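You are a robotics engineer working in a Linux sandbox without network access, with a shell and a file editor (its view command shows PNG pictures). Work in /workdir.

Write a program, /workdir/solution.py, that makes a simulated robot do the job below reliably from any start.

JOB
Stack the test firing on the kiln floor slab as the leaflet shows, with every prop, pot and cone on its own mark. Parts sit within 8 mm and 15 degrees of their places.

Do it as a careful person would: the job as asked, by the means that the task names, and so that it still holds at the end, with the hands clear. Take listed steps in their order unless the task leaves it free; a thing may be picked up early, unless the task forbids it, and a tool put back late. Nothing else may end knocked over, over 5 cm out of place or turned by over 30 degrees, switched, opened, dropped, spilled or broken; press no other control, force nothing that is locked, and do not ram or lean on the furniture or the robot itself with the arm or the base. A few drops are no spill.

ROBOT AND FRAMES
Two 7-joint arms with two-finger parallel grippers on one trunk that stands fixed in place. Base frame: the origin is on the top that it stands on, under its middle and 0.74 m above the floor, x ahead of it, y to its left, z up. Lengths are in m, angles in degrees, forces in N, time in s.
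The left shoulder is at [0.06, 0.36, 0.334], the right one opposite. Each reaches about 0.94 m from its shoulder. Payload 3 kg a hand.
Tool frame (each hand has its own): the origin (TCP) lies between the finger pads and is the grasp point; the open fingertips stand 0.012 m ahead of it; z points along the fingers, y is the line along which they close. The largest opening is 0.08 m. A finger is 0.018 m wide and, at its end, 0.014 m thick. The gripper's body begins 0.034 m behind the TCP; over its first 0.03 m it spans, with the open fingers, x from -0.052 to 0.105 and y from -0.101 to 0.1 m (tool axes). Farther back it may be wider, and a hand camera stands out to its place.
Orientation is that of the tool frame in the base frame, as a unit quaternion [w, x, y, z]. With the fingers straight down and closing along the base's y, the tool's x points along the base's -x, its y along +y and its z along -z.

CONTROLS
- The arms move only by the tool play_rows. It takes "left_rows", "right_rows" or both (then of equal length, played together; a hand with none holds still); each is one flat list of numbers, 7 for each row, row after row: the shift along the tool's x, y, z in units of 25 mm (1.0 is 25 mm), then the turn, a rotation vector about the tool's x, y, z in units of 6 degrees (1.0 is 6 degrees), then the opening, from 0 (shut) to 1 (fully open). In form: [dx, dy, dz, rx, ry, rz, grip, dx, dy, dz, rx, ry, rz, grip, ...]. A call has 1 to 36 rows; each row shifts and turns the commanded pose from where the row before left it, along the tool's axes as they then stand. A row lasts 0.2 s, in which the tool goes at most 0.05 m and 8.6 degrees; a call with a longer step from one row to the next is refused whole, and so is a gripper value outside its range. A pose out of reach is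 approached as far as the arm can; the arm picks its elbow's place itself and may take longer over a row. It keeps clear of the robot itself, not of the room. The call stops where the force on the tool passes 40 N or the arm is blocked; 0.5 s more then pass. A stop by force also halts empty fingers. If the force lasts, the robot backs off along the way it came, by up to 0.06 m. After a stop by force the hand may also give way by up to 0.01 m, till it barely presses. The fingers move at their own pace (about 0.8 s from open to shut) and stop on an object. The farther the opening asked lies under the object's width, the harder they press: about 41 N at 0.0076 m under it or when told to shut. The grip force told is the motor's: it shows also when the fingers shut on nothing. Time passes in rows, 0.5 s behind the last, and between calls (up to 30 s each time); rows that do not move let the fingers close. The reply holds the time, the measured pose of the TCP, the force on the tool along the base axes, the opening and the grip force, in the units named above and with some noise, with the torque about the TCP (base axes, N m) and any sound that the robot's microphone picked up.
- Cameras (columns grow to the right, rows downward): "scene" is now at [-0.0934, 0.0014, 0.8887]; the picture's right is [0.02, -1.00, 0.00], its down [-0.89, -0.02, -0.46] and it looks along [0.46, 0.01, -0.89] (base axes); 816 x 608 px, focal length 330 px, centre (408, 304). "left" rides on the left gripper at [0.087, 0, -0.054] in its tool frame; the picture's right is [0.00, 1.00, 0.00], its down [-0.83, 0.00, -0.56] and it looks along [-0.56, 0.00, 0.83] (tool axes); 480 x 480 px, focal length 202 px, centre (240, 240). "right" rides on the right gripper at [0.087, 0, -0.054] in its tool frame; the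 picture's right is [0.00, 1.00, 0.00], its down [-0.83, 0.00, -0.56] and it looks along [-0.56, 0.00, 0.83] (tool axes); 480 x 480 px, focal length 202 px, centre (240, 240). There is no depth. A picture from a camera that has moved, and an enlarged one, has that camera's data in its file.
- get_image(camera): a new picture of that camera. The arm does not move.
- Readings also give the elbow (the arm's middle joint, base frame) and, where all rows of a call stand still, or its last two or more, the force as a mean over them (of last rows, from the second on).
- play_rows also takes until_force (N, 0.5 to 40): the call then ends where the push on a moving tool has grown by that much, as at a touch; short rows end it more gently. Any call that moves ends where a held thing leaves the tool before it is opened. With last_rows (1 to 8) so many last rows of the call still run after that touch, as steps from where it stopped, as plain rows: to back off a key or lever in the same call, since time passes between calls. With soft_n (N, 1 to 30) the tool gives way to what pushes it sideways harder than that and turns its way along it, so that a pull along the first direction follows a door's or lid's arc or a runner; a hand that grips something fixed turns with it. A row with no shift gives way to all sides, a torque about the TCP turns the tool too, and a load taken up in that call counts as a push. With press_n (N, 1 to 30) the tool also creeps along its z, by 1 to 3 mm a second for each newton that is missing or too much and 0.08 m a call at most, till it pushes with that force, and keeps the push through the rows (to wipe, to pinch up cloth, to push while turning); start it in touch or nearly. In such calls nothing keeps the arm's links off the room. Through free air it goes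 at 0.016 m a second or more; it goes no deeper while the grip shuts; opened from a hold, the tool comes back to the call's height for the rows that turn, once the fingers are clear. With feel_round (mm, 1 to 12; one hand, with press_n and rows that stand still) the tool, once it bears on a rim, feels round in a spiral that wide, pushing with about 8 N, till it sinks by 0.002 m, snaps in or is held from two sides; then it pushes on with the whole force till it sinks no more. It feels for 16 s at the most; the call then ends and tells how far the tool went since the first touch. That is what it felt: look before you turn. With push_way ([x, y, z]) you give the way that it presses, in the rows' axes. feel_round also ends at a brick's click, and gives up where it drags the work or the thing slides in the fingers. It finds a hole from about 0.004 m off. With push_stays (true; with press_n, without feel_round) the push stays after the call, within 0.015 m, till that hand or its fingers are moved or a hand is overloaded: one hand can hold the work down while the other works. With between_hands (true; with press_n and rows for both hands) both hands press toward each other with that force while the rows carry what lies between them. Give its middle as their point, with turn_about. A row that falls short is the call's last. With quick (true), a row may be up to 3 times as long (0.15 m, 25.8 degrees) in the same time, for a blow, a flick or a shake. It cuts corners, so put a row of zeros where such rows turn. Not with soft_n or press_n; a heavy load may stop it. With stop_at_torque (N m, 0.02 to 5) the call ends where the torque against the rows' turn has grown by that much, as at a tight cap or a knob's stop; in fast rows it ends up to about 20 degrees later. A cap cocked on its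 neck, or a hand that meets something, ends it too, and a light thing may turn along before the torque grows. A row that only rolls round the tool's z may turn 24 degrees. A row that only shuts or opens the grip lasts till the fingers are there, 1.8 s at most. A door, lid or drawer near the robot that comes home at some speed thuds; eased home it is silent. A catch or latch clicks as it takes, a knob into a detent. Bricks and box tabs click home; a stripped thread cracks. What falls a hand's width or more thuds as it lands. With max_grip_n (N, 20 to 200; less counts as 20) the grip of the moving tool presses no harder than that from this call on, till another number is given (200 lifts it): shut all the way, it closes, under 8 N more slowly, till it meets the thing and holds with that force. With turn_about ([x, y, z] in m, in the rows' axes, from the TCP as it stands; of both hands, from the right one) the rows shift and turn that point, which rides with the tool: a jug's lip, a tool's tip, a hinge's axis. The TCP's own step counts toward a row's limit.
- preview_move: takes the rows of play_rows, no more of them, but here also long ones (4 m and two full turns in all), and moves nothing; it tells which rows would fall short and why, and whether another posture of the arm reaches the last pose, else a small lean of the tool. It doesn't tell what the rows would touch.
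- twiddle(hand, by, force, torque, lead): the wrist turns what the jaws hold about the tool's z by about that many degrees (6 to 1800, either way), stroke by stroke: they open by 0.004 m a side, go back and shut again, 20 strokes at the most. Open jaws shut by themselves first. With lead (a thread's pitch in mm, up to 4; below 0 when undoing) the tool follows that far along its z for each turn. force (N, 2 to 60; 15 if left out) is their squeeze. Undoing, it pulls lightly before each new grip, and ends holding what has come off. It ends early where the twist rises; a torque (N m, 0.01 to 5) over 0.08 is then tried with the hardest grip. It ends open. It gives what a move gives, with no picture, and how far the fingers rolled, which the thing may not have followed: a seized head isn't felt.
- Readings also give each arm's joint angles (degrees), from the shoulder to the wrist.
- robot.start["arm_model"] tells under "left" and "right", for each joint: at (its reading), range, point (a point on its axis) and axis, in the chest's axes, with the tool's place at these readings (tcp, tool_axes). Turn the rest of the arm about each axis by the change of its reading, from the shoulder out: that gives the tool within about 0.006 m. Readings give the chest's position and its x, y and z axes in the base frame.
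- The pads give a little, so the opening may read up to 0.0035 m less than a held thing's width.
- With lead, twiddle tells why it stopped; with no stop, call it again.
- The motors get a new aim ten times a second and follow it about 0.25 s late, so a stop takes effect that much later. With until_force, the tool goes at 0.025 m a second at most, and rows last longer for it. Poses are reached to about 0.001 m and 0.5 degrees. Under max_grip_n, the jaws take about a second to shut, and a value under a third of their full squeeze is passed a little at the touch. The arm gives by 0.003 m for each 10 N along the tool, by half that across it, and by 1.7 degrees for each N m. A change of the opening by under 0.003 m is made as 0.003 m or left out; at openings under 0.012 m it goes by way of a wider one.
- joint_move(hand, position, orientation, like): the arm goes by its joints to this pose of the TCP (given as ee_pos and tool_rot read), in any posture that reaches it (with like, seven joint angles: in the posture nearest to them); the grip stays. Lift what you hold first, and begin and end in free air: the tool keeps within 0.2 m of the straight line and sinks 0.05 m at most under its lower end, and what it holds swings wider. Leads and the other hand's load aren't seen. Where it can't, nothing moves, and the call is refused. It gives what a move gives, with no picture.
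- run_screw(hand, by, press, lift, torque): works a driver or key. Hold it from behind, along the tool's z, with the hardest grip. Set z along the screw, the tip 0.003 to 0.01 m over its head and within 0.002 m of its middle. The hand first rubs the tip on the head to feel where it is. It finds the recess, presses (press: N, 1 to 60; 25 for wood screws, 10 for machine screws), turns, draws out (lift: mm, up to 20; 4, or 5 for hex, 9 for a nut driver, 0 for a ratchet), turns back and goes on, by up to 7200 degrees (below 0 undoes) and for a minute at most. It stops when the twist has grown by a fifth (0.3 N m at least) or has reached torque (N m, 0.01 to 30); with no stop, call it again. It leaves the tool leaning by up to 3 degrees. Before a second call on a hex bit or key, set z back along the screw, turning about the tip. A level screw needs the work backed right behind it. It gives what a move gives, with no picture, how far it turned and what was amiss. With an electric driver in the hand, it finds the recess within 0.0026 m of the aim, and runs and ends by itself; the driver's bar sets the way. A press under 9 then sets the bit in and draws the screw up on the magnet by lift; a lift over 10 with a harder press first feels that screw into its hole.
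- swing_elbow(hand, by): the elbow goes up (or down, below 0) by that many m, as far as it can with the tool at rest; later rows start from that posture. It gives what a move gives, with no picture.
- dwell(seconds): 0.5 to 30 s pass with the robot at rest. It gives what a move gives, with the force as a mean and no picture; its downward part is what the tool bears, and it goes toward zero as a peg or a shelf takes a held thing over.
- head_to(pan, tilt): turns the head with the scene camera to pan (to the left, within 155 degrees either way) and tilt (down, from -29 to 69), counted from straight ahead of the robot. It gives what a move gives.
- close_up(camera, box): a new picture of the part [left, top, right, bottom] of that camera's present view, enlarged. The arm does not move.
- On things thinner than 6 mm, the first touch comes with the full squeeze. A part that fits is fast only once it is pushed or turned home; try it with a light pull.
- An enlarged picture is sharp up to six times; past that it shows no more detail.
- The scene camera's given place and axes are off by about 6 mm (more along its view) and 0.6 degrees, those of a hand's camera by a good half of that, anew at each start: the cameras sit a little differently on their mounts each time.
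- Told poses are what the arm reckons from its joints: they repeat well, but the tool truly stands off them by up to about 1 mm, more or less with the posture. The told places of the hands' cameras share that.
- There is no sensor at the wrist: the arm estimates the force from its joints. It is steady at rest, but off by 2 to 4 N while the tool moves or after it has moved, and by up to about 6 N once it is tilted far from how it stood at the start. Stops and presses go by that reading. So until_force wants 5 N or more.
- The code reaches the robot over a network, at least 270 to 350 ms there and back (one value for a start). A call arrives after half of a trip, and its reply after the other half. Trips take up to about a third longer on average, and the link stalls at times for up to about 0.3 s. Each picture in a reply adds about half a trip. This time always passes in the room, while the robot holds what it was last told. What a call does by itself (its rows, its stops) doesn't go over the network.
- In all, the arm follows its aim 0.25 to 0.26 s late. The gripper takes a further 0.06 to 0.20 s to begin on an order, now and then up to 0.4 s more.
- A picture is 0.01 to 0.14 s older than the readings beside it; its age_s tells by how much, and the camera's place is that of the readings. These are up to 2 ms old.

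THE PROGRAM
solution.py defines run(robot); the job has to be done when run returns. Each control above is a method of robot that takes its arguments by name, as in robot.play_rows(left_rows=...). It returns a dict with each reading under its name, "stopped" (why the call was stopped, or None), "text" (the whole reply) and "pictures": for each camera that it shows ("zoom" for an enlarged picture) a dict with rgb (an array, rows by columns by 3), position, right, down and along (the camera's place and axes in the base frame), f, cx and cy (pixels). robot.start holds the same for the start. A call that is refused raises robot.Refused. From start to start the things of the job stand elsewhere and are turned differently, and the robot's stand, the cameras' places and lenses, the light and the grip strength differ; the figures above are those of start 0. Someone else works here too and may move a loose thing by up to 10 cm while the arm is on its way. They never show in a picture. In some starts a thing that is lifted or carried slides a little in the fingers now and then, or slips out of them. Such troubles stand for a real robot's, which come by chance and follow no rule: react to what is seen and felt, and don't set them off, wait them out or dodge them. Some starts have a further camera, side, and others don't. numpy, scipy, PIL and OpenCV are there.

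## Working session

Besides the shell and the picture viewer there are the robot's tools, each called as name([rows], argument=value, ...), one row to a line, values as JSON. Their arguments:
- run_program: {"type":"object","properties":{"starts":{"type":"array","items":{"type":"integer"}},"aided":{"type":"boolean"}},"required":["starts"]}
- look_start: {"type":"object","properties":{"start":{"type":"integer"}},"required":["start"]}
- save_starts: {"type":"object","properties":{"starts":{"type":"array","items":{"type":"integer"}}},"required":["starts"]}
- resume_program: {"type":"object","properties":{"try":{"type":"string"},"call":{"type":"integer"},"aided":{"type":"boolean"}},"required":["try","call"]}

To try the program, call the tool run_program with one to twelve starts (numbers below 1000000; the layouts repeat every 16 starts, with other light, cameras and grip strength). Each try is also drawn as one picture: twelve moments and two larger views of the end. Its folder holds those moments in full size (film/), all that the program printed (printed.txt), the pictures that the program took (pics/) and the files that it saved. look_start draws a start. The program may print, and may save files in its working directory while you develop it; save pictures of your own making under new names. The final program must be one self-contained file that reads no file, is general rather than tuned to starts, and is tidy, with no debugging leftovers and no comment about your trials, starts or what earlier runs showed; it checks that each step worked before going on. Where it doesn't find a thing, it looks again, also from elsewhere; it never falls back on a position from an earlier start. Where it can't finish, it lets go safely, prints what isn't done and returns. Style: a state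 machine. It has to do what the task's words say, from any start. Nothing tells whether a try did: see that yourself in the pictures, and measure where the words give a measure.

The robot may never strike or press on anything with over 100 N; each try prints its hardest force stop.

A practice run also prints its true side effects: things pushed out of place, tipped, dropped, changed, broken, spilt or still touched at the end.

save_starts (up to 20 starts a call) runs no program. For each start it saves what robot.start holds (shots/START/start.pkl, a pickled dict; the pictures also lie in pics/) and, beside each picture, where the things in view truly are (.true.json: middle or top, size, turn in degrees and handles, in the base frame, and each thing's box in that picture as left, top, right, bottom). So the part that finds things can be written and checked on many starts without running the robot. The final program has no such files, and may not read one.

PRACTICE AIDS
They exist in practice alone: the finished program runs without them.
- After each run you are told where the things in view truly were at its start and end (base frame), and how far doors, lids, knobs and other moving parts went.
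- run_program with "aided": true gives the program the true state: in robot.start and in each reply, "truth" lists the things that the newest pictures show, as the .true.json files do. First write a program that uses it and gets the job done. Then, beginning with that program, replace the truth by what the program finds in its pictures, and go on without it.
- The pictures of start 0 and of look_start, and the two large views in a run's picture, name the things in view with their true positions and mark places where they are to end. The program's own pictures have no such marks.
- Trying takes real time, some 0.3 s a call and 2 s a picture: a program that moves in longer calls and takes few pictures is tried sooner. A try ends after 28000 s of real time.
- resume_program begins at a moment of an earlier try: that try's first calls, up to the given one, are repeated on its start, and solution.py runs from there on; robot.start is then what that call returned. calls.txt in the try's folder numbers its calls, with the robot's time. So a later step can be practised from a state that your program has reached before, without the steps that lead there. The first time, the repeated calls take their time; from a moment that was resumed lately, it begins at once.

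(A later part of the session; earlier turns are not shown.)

View /workdir/dev/all0.jpg

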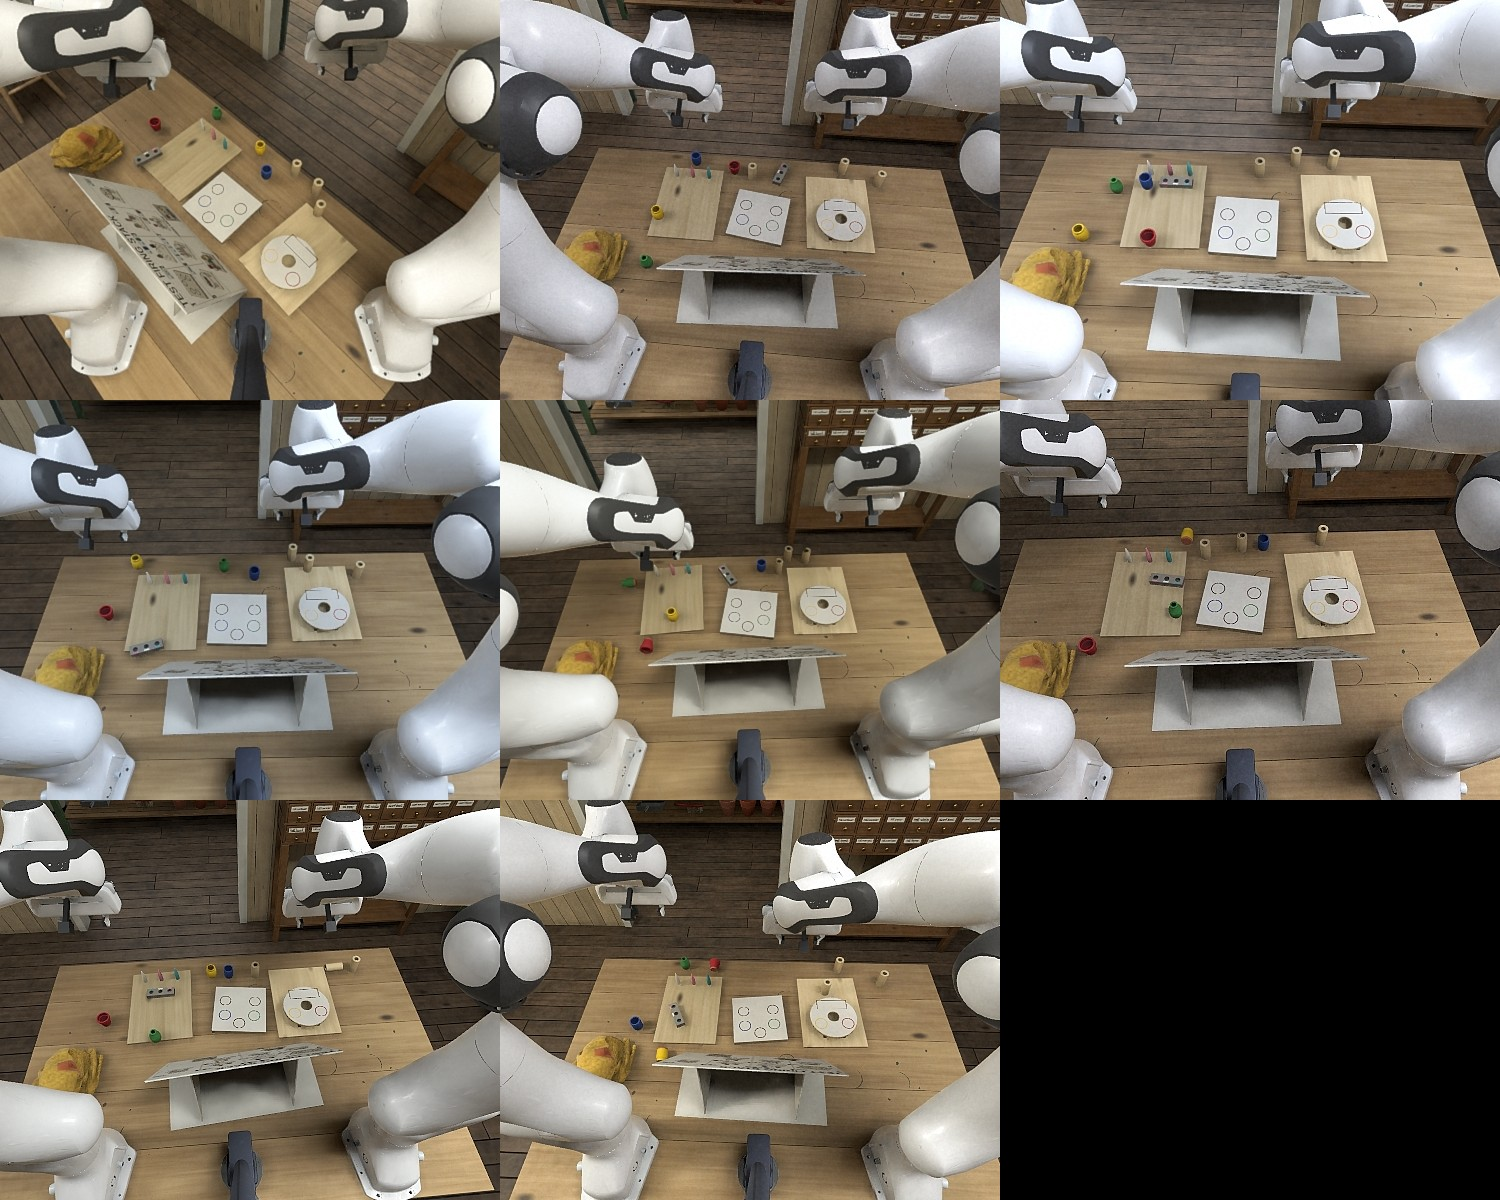

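View /workdir/dev/all1.jpg

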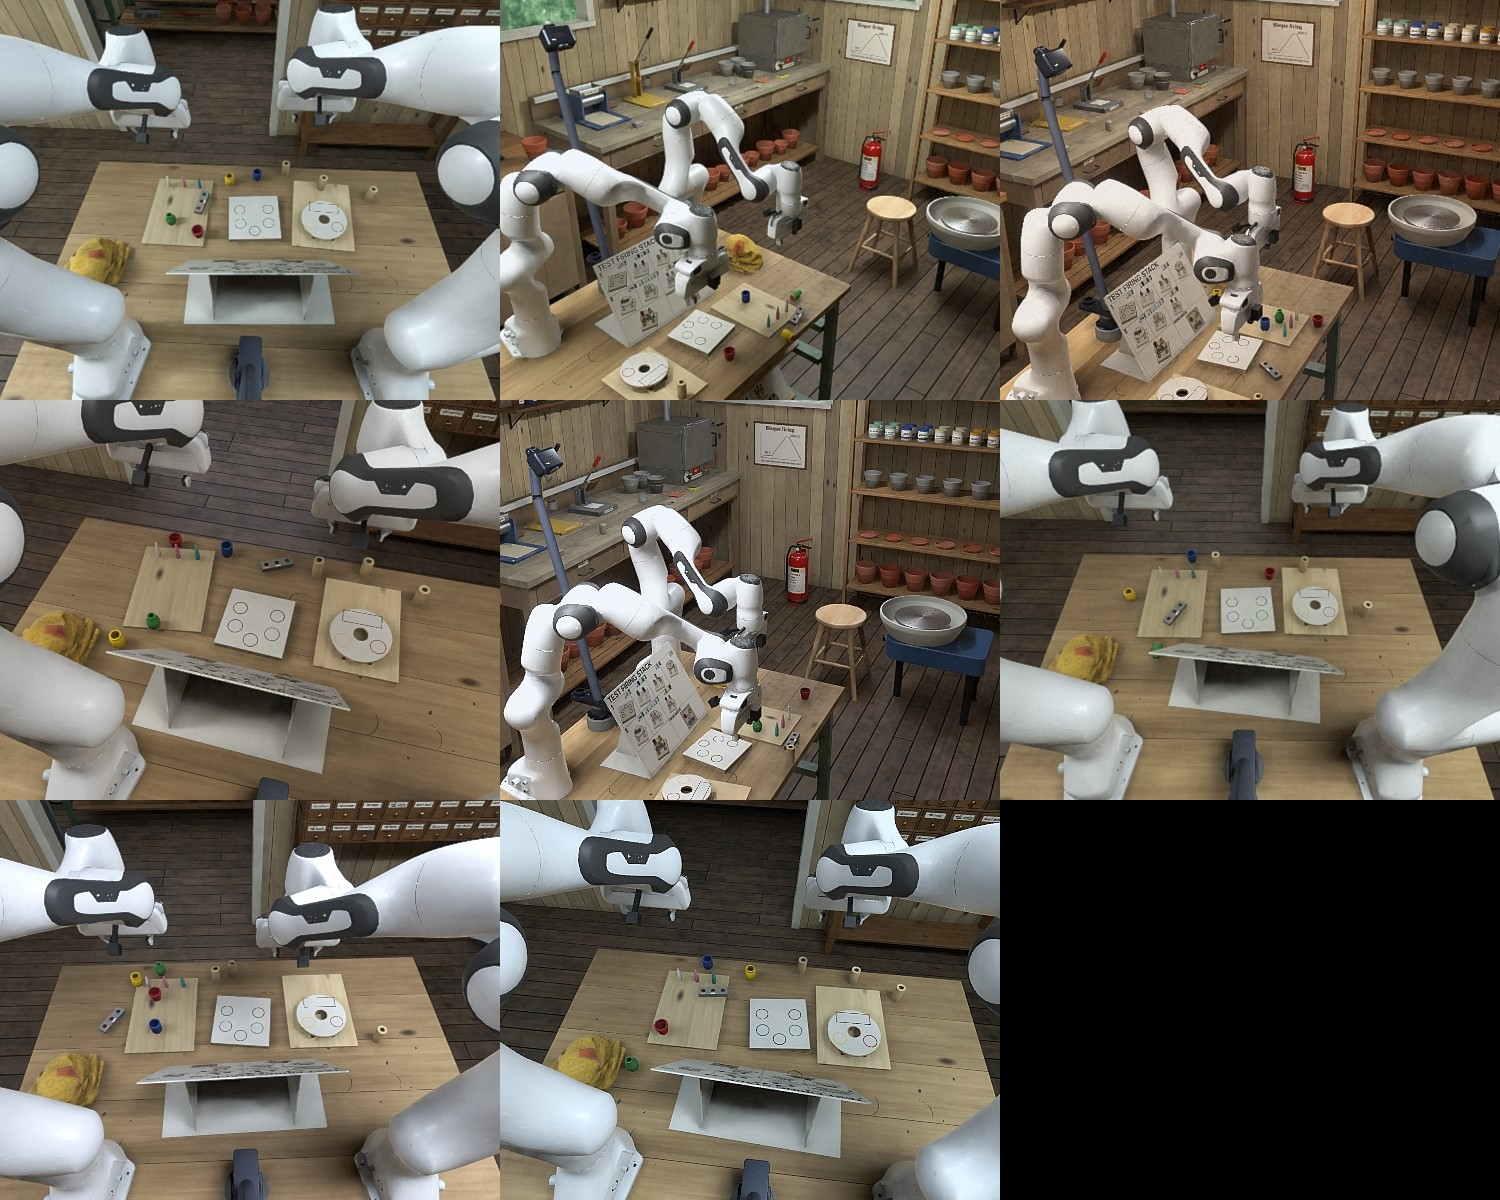

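```bash
cd /workdir; python3 -c "
import json,glob
for s in range(16):
    T={}
    for f in sorted(glob.glob(f'shots/{s}/pics/*.true.json')):
        for t in json.load(open(f))['things']:
            T[(t['name'],tuple(t['centre']))]=t
    print('==',s)
    for k,t in sorted(T.items()):
        print(' ',t['name'][:17],*t['centre'],'|',*t.get('size',[]),'|',t.get('yaw'),t.get('tilt') or '')
"
```

```text
== 0
  blue test beaker 0.477 -0.044 0.02 | 0.033 0.031 0.04 | -62.0 
  cone holder 0.534 0.337 0.017 | 0.09 0.028 0.016 | 126.0 
  firing leaflet 0.197 0.225 0.133 | 0.42 0.193 0.265 | 45.0 
  green bud vase 0.718 0.126 0.024 | 0.034 0.032 0.047 | -117.0 
  kiln floor slab 0.362 0.088 0.009 | 0.17 0.17 0.018 | 47.0 
  kiln prop 0.343 -0.194 0.039 | 0.028 0.027 0.06 | -57.0 
  kiln prop 0.419 -0.195 0.03 | 0.028 0.027 0.06 | -84.0 
  kiln prop 0.486 -0.135 0.03 | 0.028 0.027 0.06 | 128.0 
  pink firing cone 0.616 0.13 0.037 | 0.013 0.013 0.056 | 46.0 
  red thumb pot 0.665 0.331 0.019 | 0.039 0.037 0.038 | -37.0 
  round kiln shelf 0.186 -0.1 0.033 | 0.15 0.15 0.008 | 42.0 
  teal firing cone 0.578 0.09 0.037 | 0.013 0.013 0.056 | 46.0 
  test ware board 0.544 0.199 0.005 | 0.2 0.27 0.009 | 46.0 
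  white firing cone 0.654 0.169 0.037 | 0.013 0.013 0.056 | 46.0 
  yellow brush jar 0.57 -0.024 0.021 | 0.033 0.033 0.042 | -94.0 
  yellow painting s 0.559 0.543 0.033 | | None 
== 1
  blue test beaker 0.669 0.24 0.02 | 0.033 0.031 0.04 | 113.0 
  cone holder 0.639 -0.056 0.008 | 0.09 0.028 0.016 | 160.0 
  green bud vase 0.277 0.316 0.024 | 0.034 0.032 0.047 | -67.0 
  kiln floor slab 0.46 0.008 0.009 | 0.17 0.17 0.018 | 81.0 
  kiln furniture bo 0.5 -0.24 0.015 | 0.2 0.27 0.029 | 90.0 
  kiln prop 0.623 0.041 0.03 | 0.028 0.027 0.06 | 109.0 
  kiln prop 0.626 -0.379 0.03 | 0.028 0.027 0.06 | 9.0 
  kiln prop 0.67 -0.263 0.03 | 0.028 0.027 0.06 | 146.0 
  pink firing cone 0.6 0.24 0.037 | 0.013 0.013 0.056 | 90.0 
  red thumb pot 0.64 0.104 0.019 | 0.039 0.037 0.038 | -177.0 
  round kiln shelf 0.458 -0.24 0.033 | 0.15 0.15 0.008 | 90.0 
  teal firing cone 0.6 0.185 0.037 | 0.013 0.013 0.056 | 90.0 
  test ware board 0.5 0.24 0.005 | 0.2 0.27 0.009 | 90.0 
  white firing cone 0.6 0.295 0.037 | 0.013 0.013 0.056 | 90.0 
  yellow brush jar 0.435 0.32 0.03 | 0.033 0.033 0.042 | -70.0 
== 2
  blue test beaker 0.573 0.291 0.029 | 0.033 0.031 0.04 | -167.0 
  cone holder 0.582 0.211 0.017 | 0.09 0.028 0.016 | -90.0 
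  green bud vase 0.561 0.374 0.024 | 0.034 0.032 0.047 | 137.0 
  kiln floor slab 0.452 0.016 0.009 | 0.17 0.17 0.018 | 87.0 
  kiln furniture bo 0.498 -0.238 0.015 | 0.2 0.27 0.029 | 91.0 
  kiln prop 0.633 -0.018 0.03 | 0.028 0.027 0.06 | 106.0 
  kiln prop 0.671 -0.227 0.03 | 0.028 0.027 0.06 | -127.0 
  kiln prop 0.677 -0.121 0.03 | 0.028 0.027 0.06 | -143.0 
  pink firing cone 0.617 0.233 0.037 | 0.013 0.013 0.056 | 91.0 
  red thumb pot 0.395 0.253 0.028 | 0.039 0.037 0.038 | -61.0 
  round kiln shelf 0.456 -0.239 0.033 | 0.15 0.15 0.008 | 91.0 
  teal firing cone 0.618 0.178 0.037 | 0.013 0.013 0.056 | 91.0 
  test ware board 0.517 0.231 0.005 | 0.2 0.27 0.009 | 91.0 
  white firing cone 0.616 0.288 0.037 | 0.013 0.013 0.056 | 91.0 
  yellow brush jar 0.41 0.431 0.021 | 0.033 0.033 0.042 | -84.0 
  yellow painting s 0.261 0.48 0.033 | | None 
== 3
  blue test beaker 0.612 -0.03 0.02 | 0.033 0.031 0.04 | -133.0 
  cone holder 0.357 0.276 0.017 | 0.09 0.028 0.016 | -73.0 
  green bud vase 0.647 0.068 0.024 | 0.034 0.032 0.047 | 33.0 
  kiln floor slab 0.45 0.023 0.009 | 0.17 0.17 0.018 | 88.0 
  kiln furniture bo 0.512 -0.23 0.015 | 0.2 0.27 0.029 | 91.0 
  kiln prop 0.612 -0.359 0.03 | 0.028 0.027 0.06 | -161.0 
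  kiln prop 0.635 -0.203 0.039 | 0.028 0.027 0.06 | 127.0 
  kiln prop 0.689 -0.156 0.03 | 0.028 0.027 0.06 | -64.0 
  pink firing cone 0.588 0.243 0.037 | 0.013 0.013 0.056 | 90.0 
  red thumb pot 0.469 0.408 0.019 | 0.039 0.037 0.038 | 52.0 
  round kiln shelf 0.47 -0.231 0.033 | 0.15 0.15 0.008 | 91.0 
  teal firing cone 0.588 0.188 0.037 | 0.013 0.013 0.056 | 90.0 
  test ware board 0.488 0.242 0.005 | 0.2 0.27 0.009 | 90.0 
  white firing cone 0.587 0.298 0.037 | 0.013 0.013 0.056 | 90.0 
  yellow brush jar 0.666 0.352 0.021 | 0.033 0.033 0.042 | 29.0 
  yellow painting s 0.261 0.48 0.033 | | None 
== 4
  blue test beaker 0.645 -0.061 0.02 | 0.033 0.031 0.04 | -74.0 
  cone holder 0.616 0.06 0.008 | 0.09 0.028 0.016 | -150.0 
  firing leaflet 0.235 -0.001 0.133 | 0.42 0.193 0.265 | 91.0 
  green bud vase 0.586 0.402 0.016 | 0.034 0.032 0.047 | 7.0 85
  kiln floor slab 0.455 -0.014 0.009 | 0.17 0.17 0.018 | 82.0 
  kiln furniture bo 0.508 -0.252 0.015 | 0.2 0.27 0.029 | 90.0 
  kiln prop 0.632 -0.12 0.03 | 0.028 0.027 0.06 | -37.0 
  kiln prop 0.678 -0.223 0.03 | 0.028 0.027 0.06 | -99.0 
  kiln prop 0.689 -0.16 0.03 | 0.028 0.027 0.06 | 85.0 
  pink firing cone 0.625 0.251 0.037 | 0.013 0.013 0.056 | 94.0 
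  red thumb pot 0.344 0.303 0.016 | 0.039 0.037 0.038 | 84.0 81
  round kiln shelf 0.466 -0.252 0.033 | 0.15 0.15 0.008 | 90.0 
  teal firing cone 0.629 0.196 0.037 | 0.013 0.013 0.056 | 94.0 
  test ware board 0.526 0.244 0.005 | 0.2 0.27 0.009 | 94.0 
  white firing cone 0.621 0.306 0.037 | 0.013 0.013 0.056 | 94.0 
  yellow brush jar 0.443 0.233 0.03 | 0.033 0.033 0.042 | -72.0 
== 5
  blue test beaker 0.657 -0.086 0.02 | 0.033 0.031 0.04 | 91.0 
  cone holder 0.537 0.181 0.017 | 0.09 0.028 0.016 | -99.0 
  green bud vase 0.435 0.152 0.033 | 0.034 0.032 0.047 | -65.0 
  kiln floor slab 0.468 0.002 0.009 | 0.17 0.17 0.018 | 79.0 
  kiln furniture bo 0.492 -0.248 0.015 | 0.2 0.27 0.029 | 92.0 
  kiln prop 0.631 0.078 0.03 | 0.028 0.027 0.06 | -90.0 
  kiln prop 0.653 -0.025 0.03 | 0.028 0.027 0.06 | -84.0 
  kiln prop 0.671 -0.255 0.03 | 0.028 0.027 0.06 | 170.0 
  pink firing cone 0.611 0.234 0.037 | 0.013 0.013 0.056 | 89.0 
  red thumb pot 0.343 0.356 0.019 | 0.039 0.037 0.038 | -58.0 
  round kiln shelf 0.45 -0.249 0.033 | 0.15 0.15 0.008 | 92.0 
  teal firing cone 0.609 0.179 0.037 | 0.013 0.013 0.056 | 89.0 
  test ware board 0.511 0.237 0.005 | 0.2 0.27 0.009 | 89.0 
  white firing cone 0.612 0.289 0.037 | 0.013 0.013 0.056 | 89.0 
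  yellow brush jar 0.694 0.134 0.015 | 0.033 0.033 0.042 | 89.0 93
  yellow painting s 0.261 0.48 0.033 | | None 
== 6
  blue test beaker 0.621 0.003 0.02 | 0.033 0.031 0.04 | 30.0 
  cone holder 0.552 0.234 0.017 | 0.09 0.028 0.016 | 92.0 
  green bud vase 0.382 0.237 0.033 | 0.034 0.032 0.047 | 13.0 
  kiln floor slab 0.47 -0.026 0.009 | 0.17 0.17 0.018 | 84.0 
  kiln furniture bo 0.494 -0.239 0.015 | 0.2 0.27 0.029 | 91.0 
  kiln prop 0.614 -0.44 0.03 | 0.028 0.027 0.06 | -122.0 
  kiln prop 0.614 -0.09 0.03 | 0.028 0.027 0.06 | 6.0 
  kiln prop 0.621 -0.372 0.013 | 0.028 0.027 0.06 | -176.0 90
  pink firing cone 0.612 0.236 0.037 | 0.013 0.013 0.056 | 92.0 
  red thumb pot 0.456 0.402 0.019 | 0.039 0.037 0.038 | -123.0 
  round kiln shelf 0.452 -0.239 0.033 | 0.15 0.15 0.008 | 91.0 
  teal firing cone 0.614 0.181 0.037 | 0.013 0.013 0.056 | 92.0 
  test ware board 0.512 0.232 0.005 | 0.2 0.27 0.009 | 92.0 
  white firing cone 0.609 0.291 0.037 | 0.013 0.013 0.056 | 92.0 
  yellow brush jar 0.628 0.063 0.021 | 0.033 0.033 0.042 | -40.0 
  yellow painting s 0.261 0.48 0.033 | | None 
== 7
  blue test beaker 0.413 0.405 0.02 | 0.033 0.031 0.04 | -132.0 
  cone holder 0.454 0.281 0.017 | 0.09 0.028 0.016 | -152.0 
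  firing leaflet 0.223 0.023 0.133 | 0.42 0.193 0.265 | 89.0 
  green bud vase 0.675 0.286 0.024 | 0.034 0.032 0.047 | 95.0 
  kiln floor slab 0.45 0.008 0.009 | 0.17 0.17 0.018 | 96.0 
  kiln furniture bo 0.492 -0.228 0.015 | 0.2 0.27 0.029 | 92.0 
  kiln prop 0.564 -0.216 0.039 | 0.028 0.027 0.06 | -71.0 
  kiln prop 0.613 -0.415 0.03 | 0.028 0.027 0.06 | -36.0 
  kiln prop 0.671 -0.272 0.03 | 0.028 0.027 0.06 | -55.0 
  pink firing cone 0.59 0.243 0.037 | 0.013 0.013 0.056 | 90.0 
  red thumb pot 0.671 0.178 0.016 | 0.039 0.037 0.038 | -92.0 82
  round kiln shelf 0.45 -0.23 0.033 | 0.15 0.15 0.008 | 92.0 
  teal firing cone 0.59 0.188 0.037 | 0.013 0.013 0.056 | 90.0 
  test ware board 0.49 0.243 0.005 | 0.2 0.27 0.009 | 90.0 
  white firing cone 0.59 0.298 0.037 | 0.013 0.013 0.056 | 90.0 
  yellow brush jar 0.308 0.302 0.015 | 0.033 0.033 0.042 | -75.0 94
== 8
  blue test beaker 0.651 -0.004 0.02 | 0.033 0.031 0.04 | -61.0 
  cone holder 0.521 0.185 0.017 | 0.09 0.028 0.016 | -12.0 
  green bud vase 0.441 0.277 0.033 | 0.034 0.032 0.047 | -139.0 
  kiln floor slab 0.471 0.001 0.009 | 0.17 0.17 0.018 | 94.0 
  kiln furniture bo 0.5 -0.231 0.015 | 0.2 0.27 0.029 | 86.0 
  kiln prop 0.573 -0.404 0.03 | 0.028 0.027 0.06 | 31.0 
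  kiln prop 0.609 -0.237 0.039 | 0.028 0.027 0.06 | -176.0 
  kiln prop 0.678 -0.108 0.03 | 0.028 0.027 0.06 | 56.0 
  pink firing cone 0.592 0.257 0.037 | 0.013 0.013 0.056 | 89.0 
  red thumb pot 0.396 0.181 0.028 | 0.039 0.037 0.038 | -72.0 
  round kiln shelf 0.458 -0.229 0.033 | 0.15 0.15 0.008 | 86.0 
  teal firing cone 0.591 0.202 0.037 | 0.013 0.013 0.056 | 89.0 
  test ware board 0.492 0.259 0.005 | 0.2 0.27 0.009 | 89.0 
  white firing cone 0.593 0.312 0.037 | 0.013 0.013 0.056 | 89.0 
  yellow brush jar 0.625 0.096 0.021 | 0.033 0.033 0.042 | 149.0 
  yellow painting s 0.261 0.48 0.033 | | None 
== 9
  blue test beaker 0.463 0.257 0.029 | 0.033 0.031 0.04 | -149.0 
  cone holder 0.662 0.304 0.014 | 0.09 0.028 0.016 | 104.0 16
  green bud vase 0.591 0.401 0.016 | 0.034 0.032 0.047 | 2.0 84
  kiln floor slab 0.455 0.025 0.009 | 0.17 0.17 0.018 | 98.0 
  kiln furniture bo 0.5 -0.24 0.015 | 0.2 0.27 0.029 | 90.0 
  kiln prop 0.595 -0.381 0.03 | 0.028 0.027 0.06 | -49.0 
  kiln prop 0.612 -0.229 0.039 | 0.028 0.027 0.06 | -83.0 
  kiln prop 0.669 -0.413 0.03 | 0.028 0.027 0.06 | 22.0 
  pink firing cone 0.616 0.248 0.037 | 0.013 0.013 0.056 | 91.0 
  red thumb pot 0.609 -0.008 0.019 | 0.039 0.037 0.038 | 125.0 
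  round kiln shelf 0.458 -0.24 0.033 | 0.15 0.15 0.008 | 90.0 
  teal firing cone 0.616 0.193 0.037 | 0.013 0.013 0.056 | 91.0 
  test ware board 0.516 0.247 0.005 | 0.2 0.27 0.009 | 91.0 
  white firing cone 0.615 0.303 0.037 | 0.013 0.013 0.056 | 91.0 
  yellow brush jar 0.699 0.193 0.015 | 0.033 0.033 0.042 | 82.0 94
  yellow painting s 0.261 0.48 0.033 | | None 
== 10
  blue test beaker 0.472 0.246 0.029 | 0.033 0.031 0.04 | 165.0 
  cone holder 0.582 0.045 0.008 | 0.09 0.028 0.016 | -32.0 
  firing leaflet 0.176 0.049 0.133 | 0.42 0.193 0.265 | 88.0 
  green bud vase 0.499 0.309 0.033 | 0.034 0.032 0.047 | 122.0 
  kiln floor slab 0.422 0.08 0.009 | 0.17 0.17 0.018 | 96.0 
  kiln furniture bo 0.445 -0.2 0.015 | 0.2 0.27 0.029 | 88.0 
  kiln prop 0.575 -0.348 0.03 | 0.028 0.027 0.06 | -153.0 
  kiln prop 0.622 -0.24 0.03 | 0.028 0.027 0.06 | -15.0 
  kiln prop 0.624 -0.141 0.03 | 0.028 0.027 0.06 | -127.0 
  pink firing cone 0.55 0.29 0.037 | 0.013 0.013 0.056 | 90.0 
  red thumb pot 0.626 0.352 0.019 | 0.039 0.037 0.038 | 29.0 
  round kiln shelf 0.403 -0.199 0.033 | 0.15 0.15 0.008 | 88.0 
  teal firing cone 0.55 0.235 0.037 | 0.013 0.013 0.056 | 90.0 
  test ware board 0.45 0.29 0.005 | 0.2 0.27 0.009 | 90.0 
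  white firing cone 0.55 0.345 0.037 | 0.013 0.013 0.056 | 90.0 
  yellow brush jar 0.23 0.35 0.021 | 0.033 0.033 0.042 | -123.0 
== 11
  blue test beaker 0.662 0.248 0.02 | 0.033 0.031 0.04 | 152.0 
  cone holder 0.651 0.101 0.008 | 0.09 0.028 0.016 | -64.0 
  firing leaflet 0.228 0.115 0.133 | 0.42 0.193 0.265 | 89.0 
  green bud vase 0.384 0.364 0.033 | 0.034 0.032 0.047 | 56.0 
  kiln floor slab 0.449 0.116 0.009 | 0.17 0.17 0.018 | 88.0 
  kiln furniture bo 0.5 -0.14 0.015 | 0.2 0.27 0.029 | 90.0 
  kiln prop 0.611 -0.284 0.03 | 0.028 0.027 0.06 | 100.0 
  kiln prop 0.648 -0.012 0.03 | 0.028 0.027 0.06 | -38.0 
  kiln prop 0.674 -0.14 0.03 | 0.028 0.027 0.06 | -153.0 
  pink firing cone 0.612 0.376 0.037 | 0.013 0.013 0.056 | 98.0 
  red thumb pot 0.66 0.399 0.019 | 0.039 0.037 0.038 | -72.0 
  round kiln shelf 0.458 -0.14 0.033 | 0.15 0.15 0.008 | 90.0 
  teal firing cone 0.619 0.322 0.037 | 0.013 0.013 0.056 | 98.0 
  test ware board 0.513 0.362 0.005 | 0.2 0.27 0.009 | 98.0 
  white firing cone 0.604 0.431 0.037 | 0.013 0.013 0.056 | 98.0 
  yellow brush jar 0.321 0.434 0.021 | 0.033 0.033 0.042 | -29.0 
== 12
  blue test beaker 0.437 0.381 0.02 | 0.033 0.031 0.04 | -163.0 
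  cone holder 0.66 0.178 0.008 | 0.09 0.028 0.016 | 94.0 
  firing leaflet 0.223 0.014 0.133 | 0.42 0.193 0.265 | 93.0 
  green bud vase 0.526 0.187 0.033 | 0.034 0.032 0.047 | 129.0 
  kiln floor slab 0.454 0.024 0.009 | 0.17 0.17 0.018 | 84.0 
  kiln furniture bo 0.519 -0.22 0.015 | 0.2 0.27 0.029 | 99.0 
  kiln prop 0.437 -0.42 0.03 | 0.028 0.027 0.06 | -75.0 
  kiln prop 0.592 -0.435 0.03 | 0.028 0.027 0.06 | 157.0 
  kiln prop 0.694 0.079 0.03 | 0.028 0.027 0.06 | -170.0 
  pink firing cone 0.6 0.24 0.037 | 0.013 0.013 0.056 | 90.0 
  red thumb pot 0.597 0.468 0.019 | 0.039 0.037 0.038 | -160.0 
  round kiln shelf 0.478 -0.226 0.033 | 0.15 0.15 0.008 | 99.0 
  teal firing cone 0.6 0.185 0.037 | 0.013 0.013 0.056 | 90.0 
  test ware board 0.5 0.24 0.005 | 0.2 0.27 0.009 | 90.0 
  white firing cone 0.6 0.295 0.037 | 0.013 0.013 0.056 | 90.0 
  yellow brush jar 0.411 0.435 0.021 | 0.033 0.033 0.042 | -94.0 
== 13
  blue test beaker 0.687 0.201 0.02 | 0.033 0.031 0.04 | -51.0 
  cone holder 0.449 0.231 0.017 | 0.09 0.028 0.016 | -30.0 
  green bud vase 0.316 0.269 0.016 | 0.034 0.032 0.047 | 84.0 97
  kiln floor slab 0.467 -0.003 0.009 | 0.17 0.17 0.018 | 94.0 
  kiln furniture bo 0.516 -0.225 0.015 | 0.2 0.27 0.029 | 89.0 
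  kiln prop 0.463 -0.386 0.03 | 0.028 0.027 0.06 | 34.0 
  kiln prop 0.64 -0.2 0.039 | 0.028 0.027 0.06 | -150.0 
  kiln prop 0.664 0.11 0.03 | 0.028 0.027 0.06 | -177.0 
  pink firing cone 0.6 0.24 0.037 | 0.013 0.013 0.056 | 90.0 
  red thumb pot 0.611 -0.081 0.019 | 0.039 0.037 0.038 | -110.0 
  round kiln shelf 0.474 -0.224 0.033 | 0.15 0.15 0.008 | 89.0 
  teal firing cone 0.6 0.185 0.037 | 0.013 0.013 0.056 | 90.0 
  test ware board 0.5 0.24 0.005 | 0.2 0.27 0.009 | 90.0 
  white firing cone 0.6 0.295 0.037 | 0.013 0.013 0.056 | 90.0 
  yellow brush jar 0.514 0.389 0.021 | 0.033 0.033 0.042 | 24.0 
== 14
  blue test beaker 0.438 0.253 0.029 | 0.033 0.031 0.04 | 33.0 
  cone holder 0.479 0.395 0.008 | 0.09 0.028 0.016 | -32.0 
  firing leaflet 0.23 0.001 0.133 | 0.42 0.193 0.265 | 91.0 
  green bud vase 0.666 0.266 0.024 | 0.034 0.032 0.047 | 31.0 
  kiln floor slab 0.461 -0.002 0.009 | 0.17 0.17 0.018 | 84.0 
  kiln furniture bo 0.5 -0.24 0.015 | 0.2 0.27 0.029 | 90.0 
  kiln prop 0.388 -0.4 0.03 | 0.028 0.027 0.06 | -105.0 
  kiln prop 0.63 0.079 0.03 | 0.028 0.027 0.06 | 40.0 
  kiln prop 0.65 0.025 0.03 | 0.028 0.027 0.06 | 91.0 
  pink firing cone 0.6 0.24 0.037 | 0.013 0.013 0.056 | 90.0 
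  red thumb pot 0.555 0.267 0.028 | 0.039 0.037 0.038 | -65.0 
  round kiln shelf 0.458 -0.24 0.033 | 0.15 0.15 0.008 | 90.0 
  teal firing cone 0.6 0.185 0.037 | 0.013 0.013 0.056 | 90.0 
  test ware board 0.5 0.24 0.005 | 0.2 0.27 0.009 | 90.0 
  white firing cone 0.6 0.295 0.037 | 0.013 0.013 0.056 | 90.0 
  yellow brush jar 0.616 0.334 0.03 | 0.033 0.033 0.042 | -13.0 
== 15
  blue test beaker 0.672 0.218 0.02 | 0.033 0.031 0.04 | 15.0 
  cone holder 0.558 0.181 0.017 | 0.09 0.028 0.016 | -82.0 
  green bud vase 0.291 0.358 0.024 | 0.034 0.032 0.047 | -30.0 
  kiln floor slab 0.47 -0.028 0.009 | 0.17 0.17 0.018 | 96.0 
  kiln furniture bo 0.494 -0.239 0.015 | 0.2 0.27 0.029 | 91.0 
  kiln prop 0.609 -0.383 0.03 | 0.028 0.027 0.06 | -92.0 
  kiln prop 0.663 -0.254 0.03 | 0.028 0.027 0.06 | -159.0 
  kiln prop 0.685 -0.089 0.03 | 0.028 0.027 0.06 | -18.0 
  pink firing cone 0.6 0.24 0.037 | 0.013 0.013 0.056 | 90.0 
  red thumb pot 0.407 0.302 0.028 | 0.039 0.037 0.038 | 128.0 
  round kiln shelf 0.452 -0.24 0.033 | 0.15 0.15 0.008 | 91.0 
  teal firing cone 0.6 0.185 0.037 | 0.013 0.013 0.056 | 90.0 
  test ware board 0.5 0.24 0.005 | 0.2 0.27 0.009 | 90.0 
  white firing cone 0.6 0.295 0.037 | 0.013 0.013 0.056 | 90.0 
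  yellow brush jar 0.645 0.075 0.021 | 0.033 0.033 0.042 | -174.0 
  yellow painting s 0.261 0.48 0.033 | | None 
```

```bash
cd /workdir; python3 -c "
import pickle
for s in range(16):
    d=pickle.load(open(f'shots/{s}/start.pkl','rb'))
    print(s,d['left_ee_pos'],d['left_tool_rot'],d['right_ee_pos'],d['right_tool_rot'],d.get('head pan, tilt'),d['chest position'])
    for c in ('scene','side'):
        if c in d['pictures']:
            p=d['pictures'][c]; print('   ',c,{a:(b.shape if a=='rgb' else b) for a,b in p.items() if a not in ('right','down','age_s')})
print(pickle.load(open(f'shots/9/start.pkl','rb'))['text'])
"
```

```text
0 [0.502, 0.2826, 0.3442] [-0.001, 0.001, 1.0, 0.0] [0.6486, -0.2319, 0.2648] [0.0, 0.0, 1.0, 0.0] [1.3, 62.3] [-0.0002, 0.0, 0.3341]
    scene {'position': array([-0.0934,  0.0014,  0.8887]), 'along': array([ 0.4644,  0.0103, -0.8855]), 'f': 330.3, 'cx': 408.0, 'cy': 304.0, 'rgb': (608, 816, 3)}
1 [0.6315, 0.2295, 0.2449] [0.0, 0.0, 1.0, 0.0] [0.6244, -0.1894, 0.2734] [0.0, 0.0, 1.0, 0.0] [5.5, 56.5] [-0.0001, -0.0, 0.3341]
    scene {'position': array([-0.0866,  0.007 ,  0.8959]), 'along': array([ 0.5495,  0.0524, -0.8338]), 'f': 331.8, 'cx': 408.0, 'cy': 304.0, 'rgb': (608, 816, 3)}
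    side {'position': array([ 1.0205, -1.3674,  1.5557]), 'along': array([-0.2484,  0.8144, -0.5245]), 'f': 347.2, 'cx': 201.3, 'cy': 204.1, 'fy': 346.6, 'dist': array([-0.053 ,  0.0243, -0.0017, -0.0012,  0.    ]), 'model': 'radial', 'rgb': (408, 408, 3)}
2 [0.5821, 0.3624, 0.2511] [0.0, -0.001, 1.0, 0.0] [0.5913, -0.1517, 0.2997] [0.0, 0.0, 1.0, 0.0] [1.9, 55.7] [0.0, -0.0002, 0.3341]
    scene {'position': array([-0.0854,  0.0025,  0.8969]), 'along': array([ 0.5632,  0.0185, -0.8261]), 'f': 401.7, 'cx': 408.0, 'cy': 304.0, 'rgb': (608, 816, 3)}
    side {'position': array([ 0.2005, -1.5962,  1.422 ]), 'along': array([ 0.0481,  0.8913, -0.4508]), 'f': 407.4, 'cx': 201.3, 'cy': 204.1, 'fy': 406.8, 'dist': array([-0.053 ,  0.0243, -0.0017, -0.0012,  0.    ]), 'model': 'radial', 'rgb': (408, 408, 3)}
3 [0.5666, 0.3611, 0.2403] [0.0, 0.0, 1.0, 0.0] [0.6098, -0.1398, 0.2649] [0.0, 0.0, 1.0, 0.0] [-0.7, 56.2] [-0.0001, -0.0, 0.3341]
    scene {'position': array([-0.0859, -0.0009,  0.8963]), 'along': array([ 0.5569, -0.0072, -0.8306]), 'f': 347.7, 'cx': 408.0, 'cy': 304.0, 'rgb': (608, 816, 3)}
    side {'position': array([ 0.2985, -1.6171,  1.4231]), 'along': array([ 7.000e-04,  8.888e-01, -4.583e-01]), 'f': 402.5, 'cx': 201.3, 'cy': 204.1, 'fy': 401.8, 'dist': array([-0.053 ,  0.0243, -0.0017, -0.0012,  0.    ]), 'model': 'radial', 'rgb': (408, 408, 3)}
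4 [0.4961, 0.232, 0.2497] [0.0, 0.0, 1.0, 0.0] [0.6069, -0.323, 0.2718] [0.0, 0.0, 1.0, 0.0] [-2.1, 56.5] [-0.0002, 0.0002, 0.334]
    scene {'position': array([-0.0863, -0.0027,  0.8959]), 'along': array([ 0.5511, -0.0204, -0.8342]), 'f': 315.3, 'cx': 408.0, 'cy': 304.0, 'rgb': (608, 816, 3)}
5 [0.5748, 0.3357, 0.2678] [0.0, -0.001, 1.0, 0.0] [0.6188, -0.1743, 0.2896] [0.0, -0.001, 1.0, 0.0] [-2.5, 57.7] [0.0001, -0.0001, 0.3341]
    scene {'position': array([-0.0877, -0.0032,  0.8943]), 'along': array([ 0.5344, -0.0233, -0.8449]), 'f': 398.2, 'cx': 408.0, 'cy': 304.0, 'rgb': (608, 816, 3)}
    side {'position': array([ 1.5296, -0.5193,  1.4469]), 'along': array([-0.668 ,  0.4918, -0.5585]), 'f': 305.3, 'cx': 201.3, 'cy': 204.1, 'fy': 304.8, 'dist': array([-0.053 ,  0.0243, -0.0017, -0.0012,  0.    ]), 'model': 'radial', 'rgb': (408, 408, 3)}
6 [0.5688, 0.3569, 0.3201] [0.001, -0.001, 1.0, 0.0] [0.5692, -0.2517, 0.28] [0.0, 0.0, 1.0, 0.0] [-4.9, 57.3] [0.0, -0.0, 0.3341]
    scene {'position': array([-0.0874, -0.0063,  0.8948]), 'along': array([ 0.5387, -0.0467, -0.8412]), 'f': 318.6, 'cx': 408.0, 'cy': 304.0, 'rgb': (608, 816, 3)}
    side {'position': array([ 1.0677, -0.956 ,  1.5659]), 'along': array([-0.3497,  0.7016, -0.6209]), 'f': 266.3, 'cx': 201.3, 'cy': 204.1, 'fy': 265.9, 'dist': array([-0.053 ,  0.0243, -0.0017, -0.0012,  0.    ]), 'model': 'radial', 'rgb': (408, 408, 3)}
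7 [0.6082, 0.3364, 0.3164] [0.0, 0.0, 1.0, 0.0] [0.549, -0.0986, 0.2725] [0.0, 0.0, 1.0, 0.0] [2.1, 56.3] [0.0001, 0.0, 0.334]
    scene {'position': array([-0.0861,  0.0028,  0.8962]), 'along': array([ 0.5548,  0.0207, -0.8317]), 'f': 313.1, 'cx': 408.0, 'cy': 304.0, 'rgb': (608, 816, 3)}
8 [0.5618, 0.285, 0.2941] [0.0, 0.0, 1.0, 0.0] [0.6103, -0.1498, 0.3252] [0.0, 0.0, 1.0, 0.0] [2.3, 55.3] [-0.0001, 0.0002, 0.3339]
    scene {'position': array([-0.0849,  0.003 ,  0.8973]), 'along': array([ 0.5683,  0.0226, -0.8225]), 'f': 308.4, 'cx': 408.0, 'cy': 304.0, 'rgb': (608, 816, 3)}
    side {'position': array([ 1.1345, -1.8239,  1.4244]), 'along': array([-0.2707,  0.8719, -0.4081]), 'f': 454.0, 'cx': 201.3, 'cy': 204.1, 'fy': 453.2, 'dist': array([-0.053 ,  0.0243, -0.0017, -0.0012,  0.    ]), 'model': 'radial', 'rgb': (408, 408, 3)}
9 [0.5317, 0.4105, 0.247] [0.0, 0.0, 1.0, 0.0] [0.5722, -0.0763, 0.2891] [0.0, 0.0, 1.0, 0.001] None [0.0, 0.0001, 0.334]
    scene {'position': array([ 1.5636, -1.0998,  1.3316]), 'along': array([-0.5506,  0.6933, -0.465 ]), 'f': 578.8, 'cx': 408.0, 'cy': 304.0, 'rgb': (608, 816, 3)}
    side {'position': array([ 0.5138, -1.6379,  1.3317]), 'along': array([-0.0791,  0.8933, -0.4425]), 'f': 395.6, 'cx': 201.3, 'cy': 204.1, 'fy': 395.0, 'dist': array([-0.053 ,  0.0243, -0.0017, -0.0012,  0.    ]), 'model': 'radial', 'rgb': (408, 408, 3)}
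10 [0.4635, 0.233, 0.3175] [0.0, 0.0, 1.0, 0.0] [0.5656, -0.1149, 0.2631] [0.0, 0.0, 1.0, 0.0] None [0.0, 0.0, 0.3338]
    scene {'position': array([ 1.3155, -1.6463,  1.4215]), 'along': array([-0.3867,  0.8245, -0.413 ]), 'f': 712.0, 'cx': 408.0, 'cy': 304.0, 'rgb': (608, 816, 3)}
    side {'position': array([ 0.0029, -1.6686,  1.3577]), 'along': array([ 0.1025,  0.901 , -0.4215]), 'f': 388.1, 'cx': 201.3, 'cy': 204.1, 'fy': 387.5, 'dist': array([-0.053 ,  0.0243, -0.0017, -0.0012,  0.    ]), 'model': 'radial', 'rgb': (408, 408, 3)}
11 [0.548, 0.338, 0.345] [0.0, 0.0, 1.0, 0.0] [0.5549, -0.0718, 0.274] [-0.001, -0.001, 1.0, -0.001] [13.0, 55.9] [0.0001, -0.0002, 0.3339]
    scene {'position': array([-0.0874,  0.0167,  0.8967]), 'along': array([ 0.5464,  0.1257, -0.8281]), 'f': 414.1, 'cx': 408.0, 'cy': 304.0, 'rgb': (608, 816, 3)}
12 [0.4763, 0.2352, 0.2748] [0.0, 0.0, 1.0, 0.0] [0.6281, -0.1406, 0.2491] [0.0, -0.001, 1.0, 0.0] None [-0.0001, -0.0001, 0.334]
    scene {'position': array([ 1.3833, -1.7116,  1.4333]), 'along': array([-0.3835,  0.825 , -0.4152]), 'f': 710.1, 'cx': 408.0, 'cy': 304.0, 'rgb': (608, 816, 3)}
    side {'position': array([ 0.0673, -1.7438,  1.3683]), 'along': array([ 0.0506,  0.9017, -0.4295]), 'f': 421.4, 'cx': 201.3, 'cy': 204.1, 'fy': 420.7, 'dist': array([-0.053 ,  0.0243, -0.0017, -0.0012,  0.    ]), 'model': 'radial', 'rgb': (408, 408, 3)}
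13 [0.5516, 0.2857, 0.3344] [0.001, 0.001, 1.0, 0.0] [0.6596, -0.226, 0.271] [0.0, 0.0, 1.0, 0.0] [0.0, 57.1] [-0.0, -0.0, 0.3339]
    scene {'position': array([-0.0869, -0.    ,  0.8952]), 'along': array([ 0.5435,  0.    , -0.8394]), 'f': 318.3, 'cx': 408.0, 'cy': 304.0, 'rgb': (608, 816, 3)}
    side {'position': array([-0.1917, -1.7149,  1.4546]), 'along': array([ 0.1596,  0.8835, -0.4405]), 'f': 376.6, 'cx': 201.3, 'cy': 204.1, 'fy': 376.0, 'dist': array([-0.053 ,  0.0243, -0.0017, -0.0012,  0.    ]), 'model': 'radial', 'rgb': (408, 408, 3)}
14 [0.5371, 0.2739, 0.2864] [0.0, -0.001, 1.0, 0.0] [0.5156, -0.1426, 0.2536] [0.0, 0.0, 1.0, -0.001] [-1.5, 55.5] [0.0002, 0.0, 0.3338]
    scene {'position': array([-0.084 , -0.0019,  0.8954]), 'along': array([ 0.5661, -0.0145, -0.8242]), 'f': 345.2, 'cx': 408.0, 'cy': 304.0, 'rgb': (608, 816, 3)}
    side {'position': array([ 1.4938, -0.5279,  1.3121]), 'along': array([-0.7261,  0.4676, -0.5041]), 'f': 332.7, 'cx': 201.3, 'cy': 204.1, 'fy': 332.1, 'dist': array([-0.053 ,  0.0243, -0.0017, -0.0012,  0.    ]), 'model': 'radial', 'rgb': (408, 408, 3)}
15 [0.5688, 0.3147, 0.3046] [0.0, 0.0, 1.0, 0.0] [0.6409, -0.1565, 0.2783] [0.0, 0.0, 1.0, 0.0] [6.8, 55.6] [-0.0002, 0.0001, 0.334]
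    scene {'position': array([-0.0858,  0.0089,  0.897 ]), 'along': array([ 0.5614,  0.0672, -0.8248]), 'f': 352.7, 'cx': 408.0, 'cy': 304.0, 'rgb': (608, 816, 3)}
    side {'position': array([-0.2425, -1.7077,  1.4464]), 'along': array([ 0.1863,  0.8823, -0.4323]), 'f': 356.1, 'cx': 201.3, 'cy': 204.1, 'fy': 355.5, 'dist': array([-0.053 ,  0.0243, -0.0017, -0.0012,  0.    ]), 'model': 'radial', 'rgb': (408, 408, 3)}
t: 0.0
left_ee_pos: [0.5317, 0.4105, 0.247]
left_tool_rot: [0.0, 0.0, 1.0, 0.0]
left_wrist_force: [0.0, 0.0, 0.0]
left_moment: [0.0, 0.0, 0.0]
left_width: 0.08
left_grip_force: 0.1
left_joint angles: [-8.6, -5.8, 2.5, 139.0, 0.3, 46.8, -6.4]
left_elbow: [0.1098, 0.3639, 0.6571]
right_ee_pos: [0.5722, -0.0763, 0.2891]
right_tool_rot: [0.0, 0.0, 1.0, 0.001]
right_wrist_force: [0.0, 0.0, 0.0]
right_moment: [0.0, 0.0, 0.0]
right_width: 0.08
right_grip_force: 0.1
right_joint angles: [24.5, 8.8, 4.6, 113.9, -0.8, 57.3, 29.5]
right_elbow: [0.175, -0.3, 0.6338]
chest position: [0.0, 0.0001, 0.334]
chest axes: [[1.0, -0.0002, 0.0], [0.0002, 1.0, 0.0], [0.0, 0.0, 1.0]]
```

look_start(start=9)

```text
t: 0.0
left_ee_pos: [0.5317, 0.4105, 0.247]
left_tool_rot: [0.0, 0.0, 1.0, 0.0]
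left_wrist_force: [0.0, 0.0, 0.0]
left_moment: [0.0, 0.0, 0.0]
left_width: 0.08
left_grip_force: 0.1
left_joint angles: [-8.6, -5.8, 2.5, 139.0, 0.3, 46.8, -6.4]
left_elbow: [0.1098, 0.3639, 0.6571]
right_ee_pos: [0.5722, -0.0763, 0.2891]
right_tool_rot: [0.0, 0.0, 1.0, 0.001]
right_wrist_force: [0.0, 0.0, 0.0]
right_moment: [0.0, 0.0, 0.0]
right_width: 0.08
right_grip_force: 0.1
right_joint angles: [24.5, 8.8, 4.6, 113.9, -0.8, 57.3, 29.5]
right_elbow: [0.175, -0.3, 0.6338]
chest position: [0.0, 0.0001, 0.334]
chest axes: [[1.0, -0.0002, 0.0], [0.0002, 1.0, 0.0], [0.0, 0.0, 1.0]]
pictures: runs/002_start9/pics/000_scene.png, runs/002_start9/pics/000_right.png, runs/002_start9/pics/000_left.png, runs/002_start9/pics/000_side.png
```

View /workdir/runs/002_start9/pics/000_scene.png

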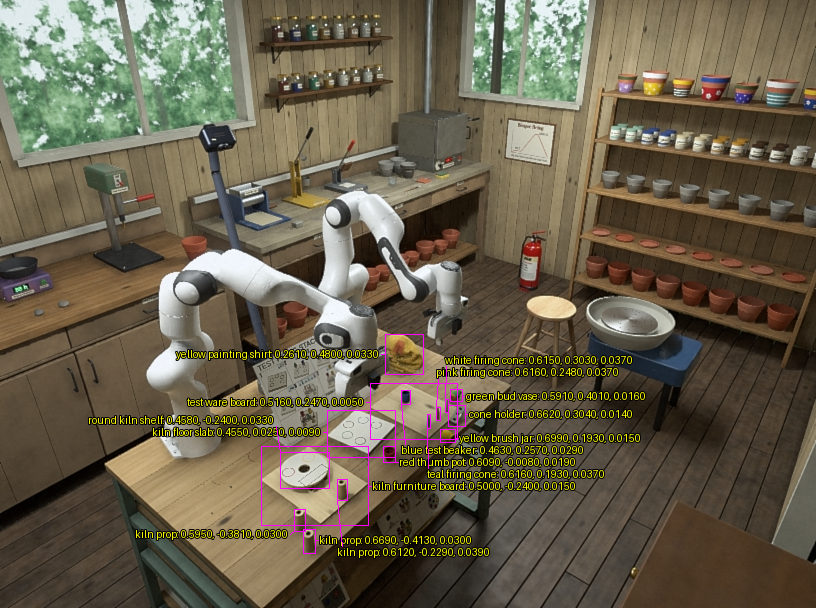

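```bash
cd /workdir; cat > dev/base.py <<'EOF'
import numpy as np, pickle, time
from scipy.spatial.transform import Rotation as Rot
from PIL import Image
def q2R(q): return Rot.from_quat([q[1],q[2],q[3],q[0]]).as_matrix()
def R2q(R):
    q=Rot.from_matrix(R).as_quat(); return [float(q[3]),float(q[0]),float(q[1]),float(q[2])]
DOWN=np.diag([-1.,1,-1])
def rot(ax,d): return Rot.from_euler(ax,d,degrees=True).as_matrix()
class B:
    def __init__(s,robot):
        s.r=robot; s.last=robot.start; s.grip={'left':1.,'right':1.}
    def pose(s,h): return np.array(s.last[h+'_ee_pos']),q2R(s.last[h+'_tool_rot'])
    def move(s,h,p,R=None,step=0.04,turn=8,grip=None,**kw):
        p0,R0=s.pose(h); p=np.array(p,float)
        if R is None: R=R0
        if grip is not None: s.grip[h]=grip
        rv=Rot.from_matrix(R0.T@R).as_rotvec()
        n=int(max(1,np.ceil(np.linalg.norm(p-p0)/step),np.ceil(np.degrees(np.linalg.norm(rv))/turn)))
        rows=[];Rc=R0
        for i in range(n):
            rows.append(list(Rc.T@(p-p0)/n/0.025)+list(np.degrees(rv)/n/6)+[s.grip[h]])
            Rc=Rc@Rot.from_rotvec(rv/n).as_matrix()
        for i in range(0,n,36):
            s.last=s.r.play_rows(**{h+'_rows':[float(x) for r in rows[i:i+36] for x in r]},**kw)
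            if s.last['stopped']: print('STOP',s.last['stopped']); break
        return s.last
EOF
cat dev/base.py > solution.py; cat >> solution.py <<'EOF'
def run(robot):
    b=B(robot)
    print([m for m in dir(robot) if not m.startswith('_')])
    print(robot.start.get('truth'))
    t=time.time()
    r=b.move('right',[0.52,-0.0,0.36])
    print(r['text'],list(r), list(r['pictures']),time.time()-t)
    R=rot('y',75)@DOWN
    r=b.move('right',[0.42,0.0,0.25],R)
    print(r['text'])
    t=time.time()
    r=robot.get_image(camera='right');print(r['text'],list(r),time.time()-t)
    for box in ([80,80,400,400],[80,120,240,280],[240,120,400,280],[80,230,240,390],[240,230,400,390]):
        r=robot.close_up(camera='right',box=box);print(r['text'],{a:(b.shape if a=='rgb' else b) for a,b in r['pictures']['zoom'].items()})
    r=robot.close_up(camera='scene',box=[240,325,376,461]);print(r['text'],{a:(b.shape if a=='rgb' else b) for a,b in r['pictures']['zoom'].items()})
    r=robot.close_up(camera='side',box=[140,125,276,261]);print(r['text'],{a:(b.shape if a=='rgb' else b) for a,b in r['pictures']['zoom'].items()})
EOF
```

```text
(no output)
```

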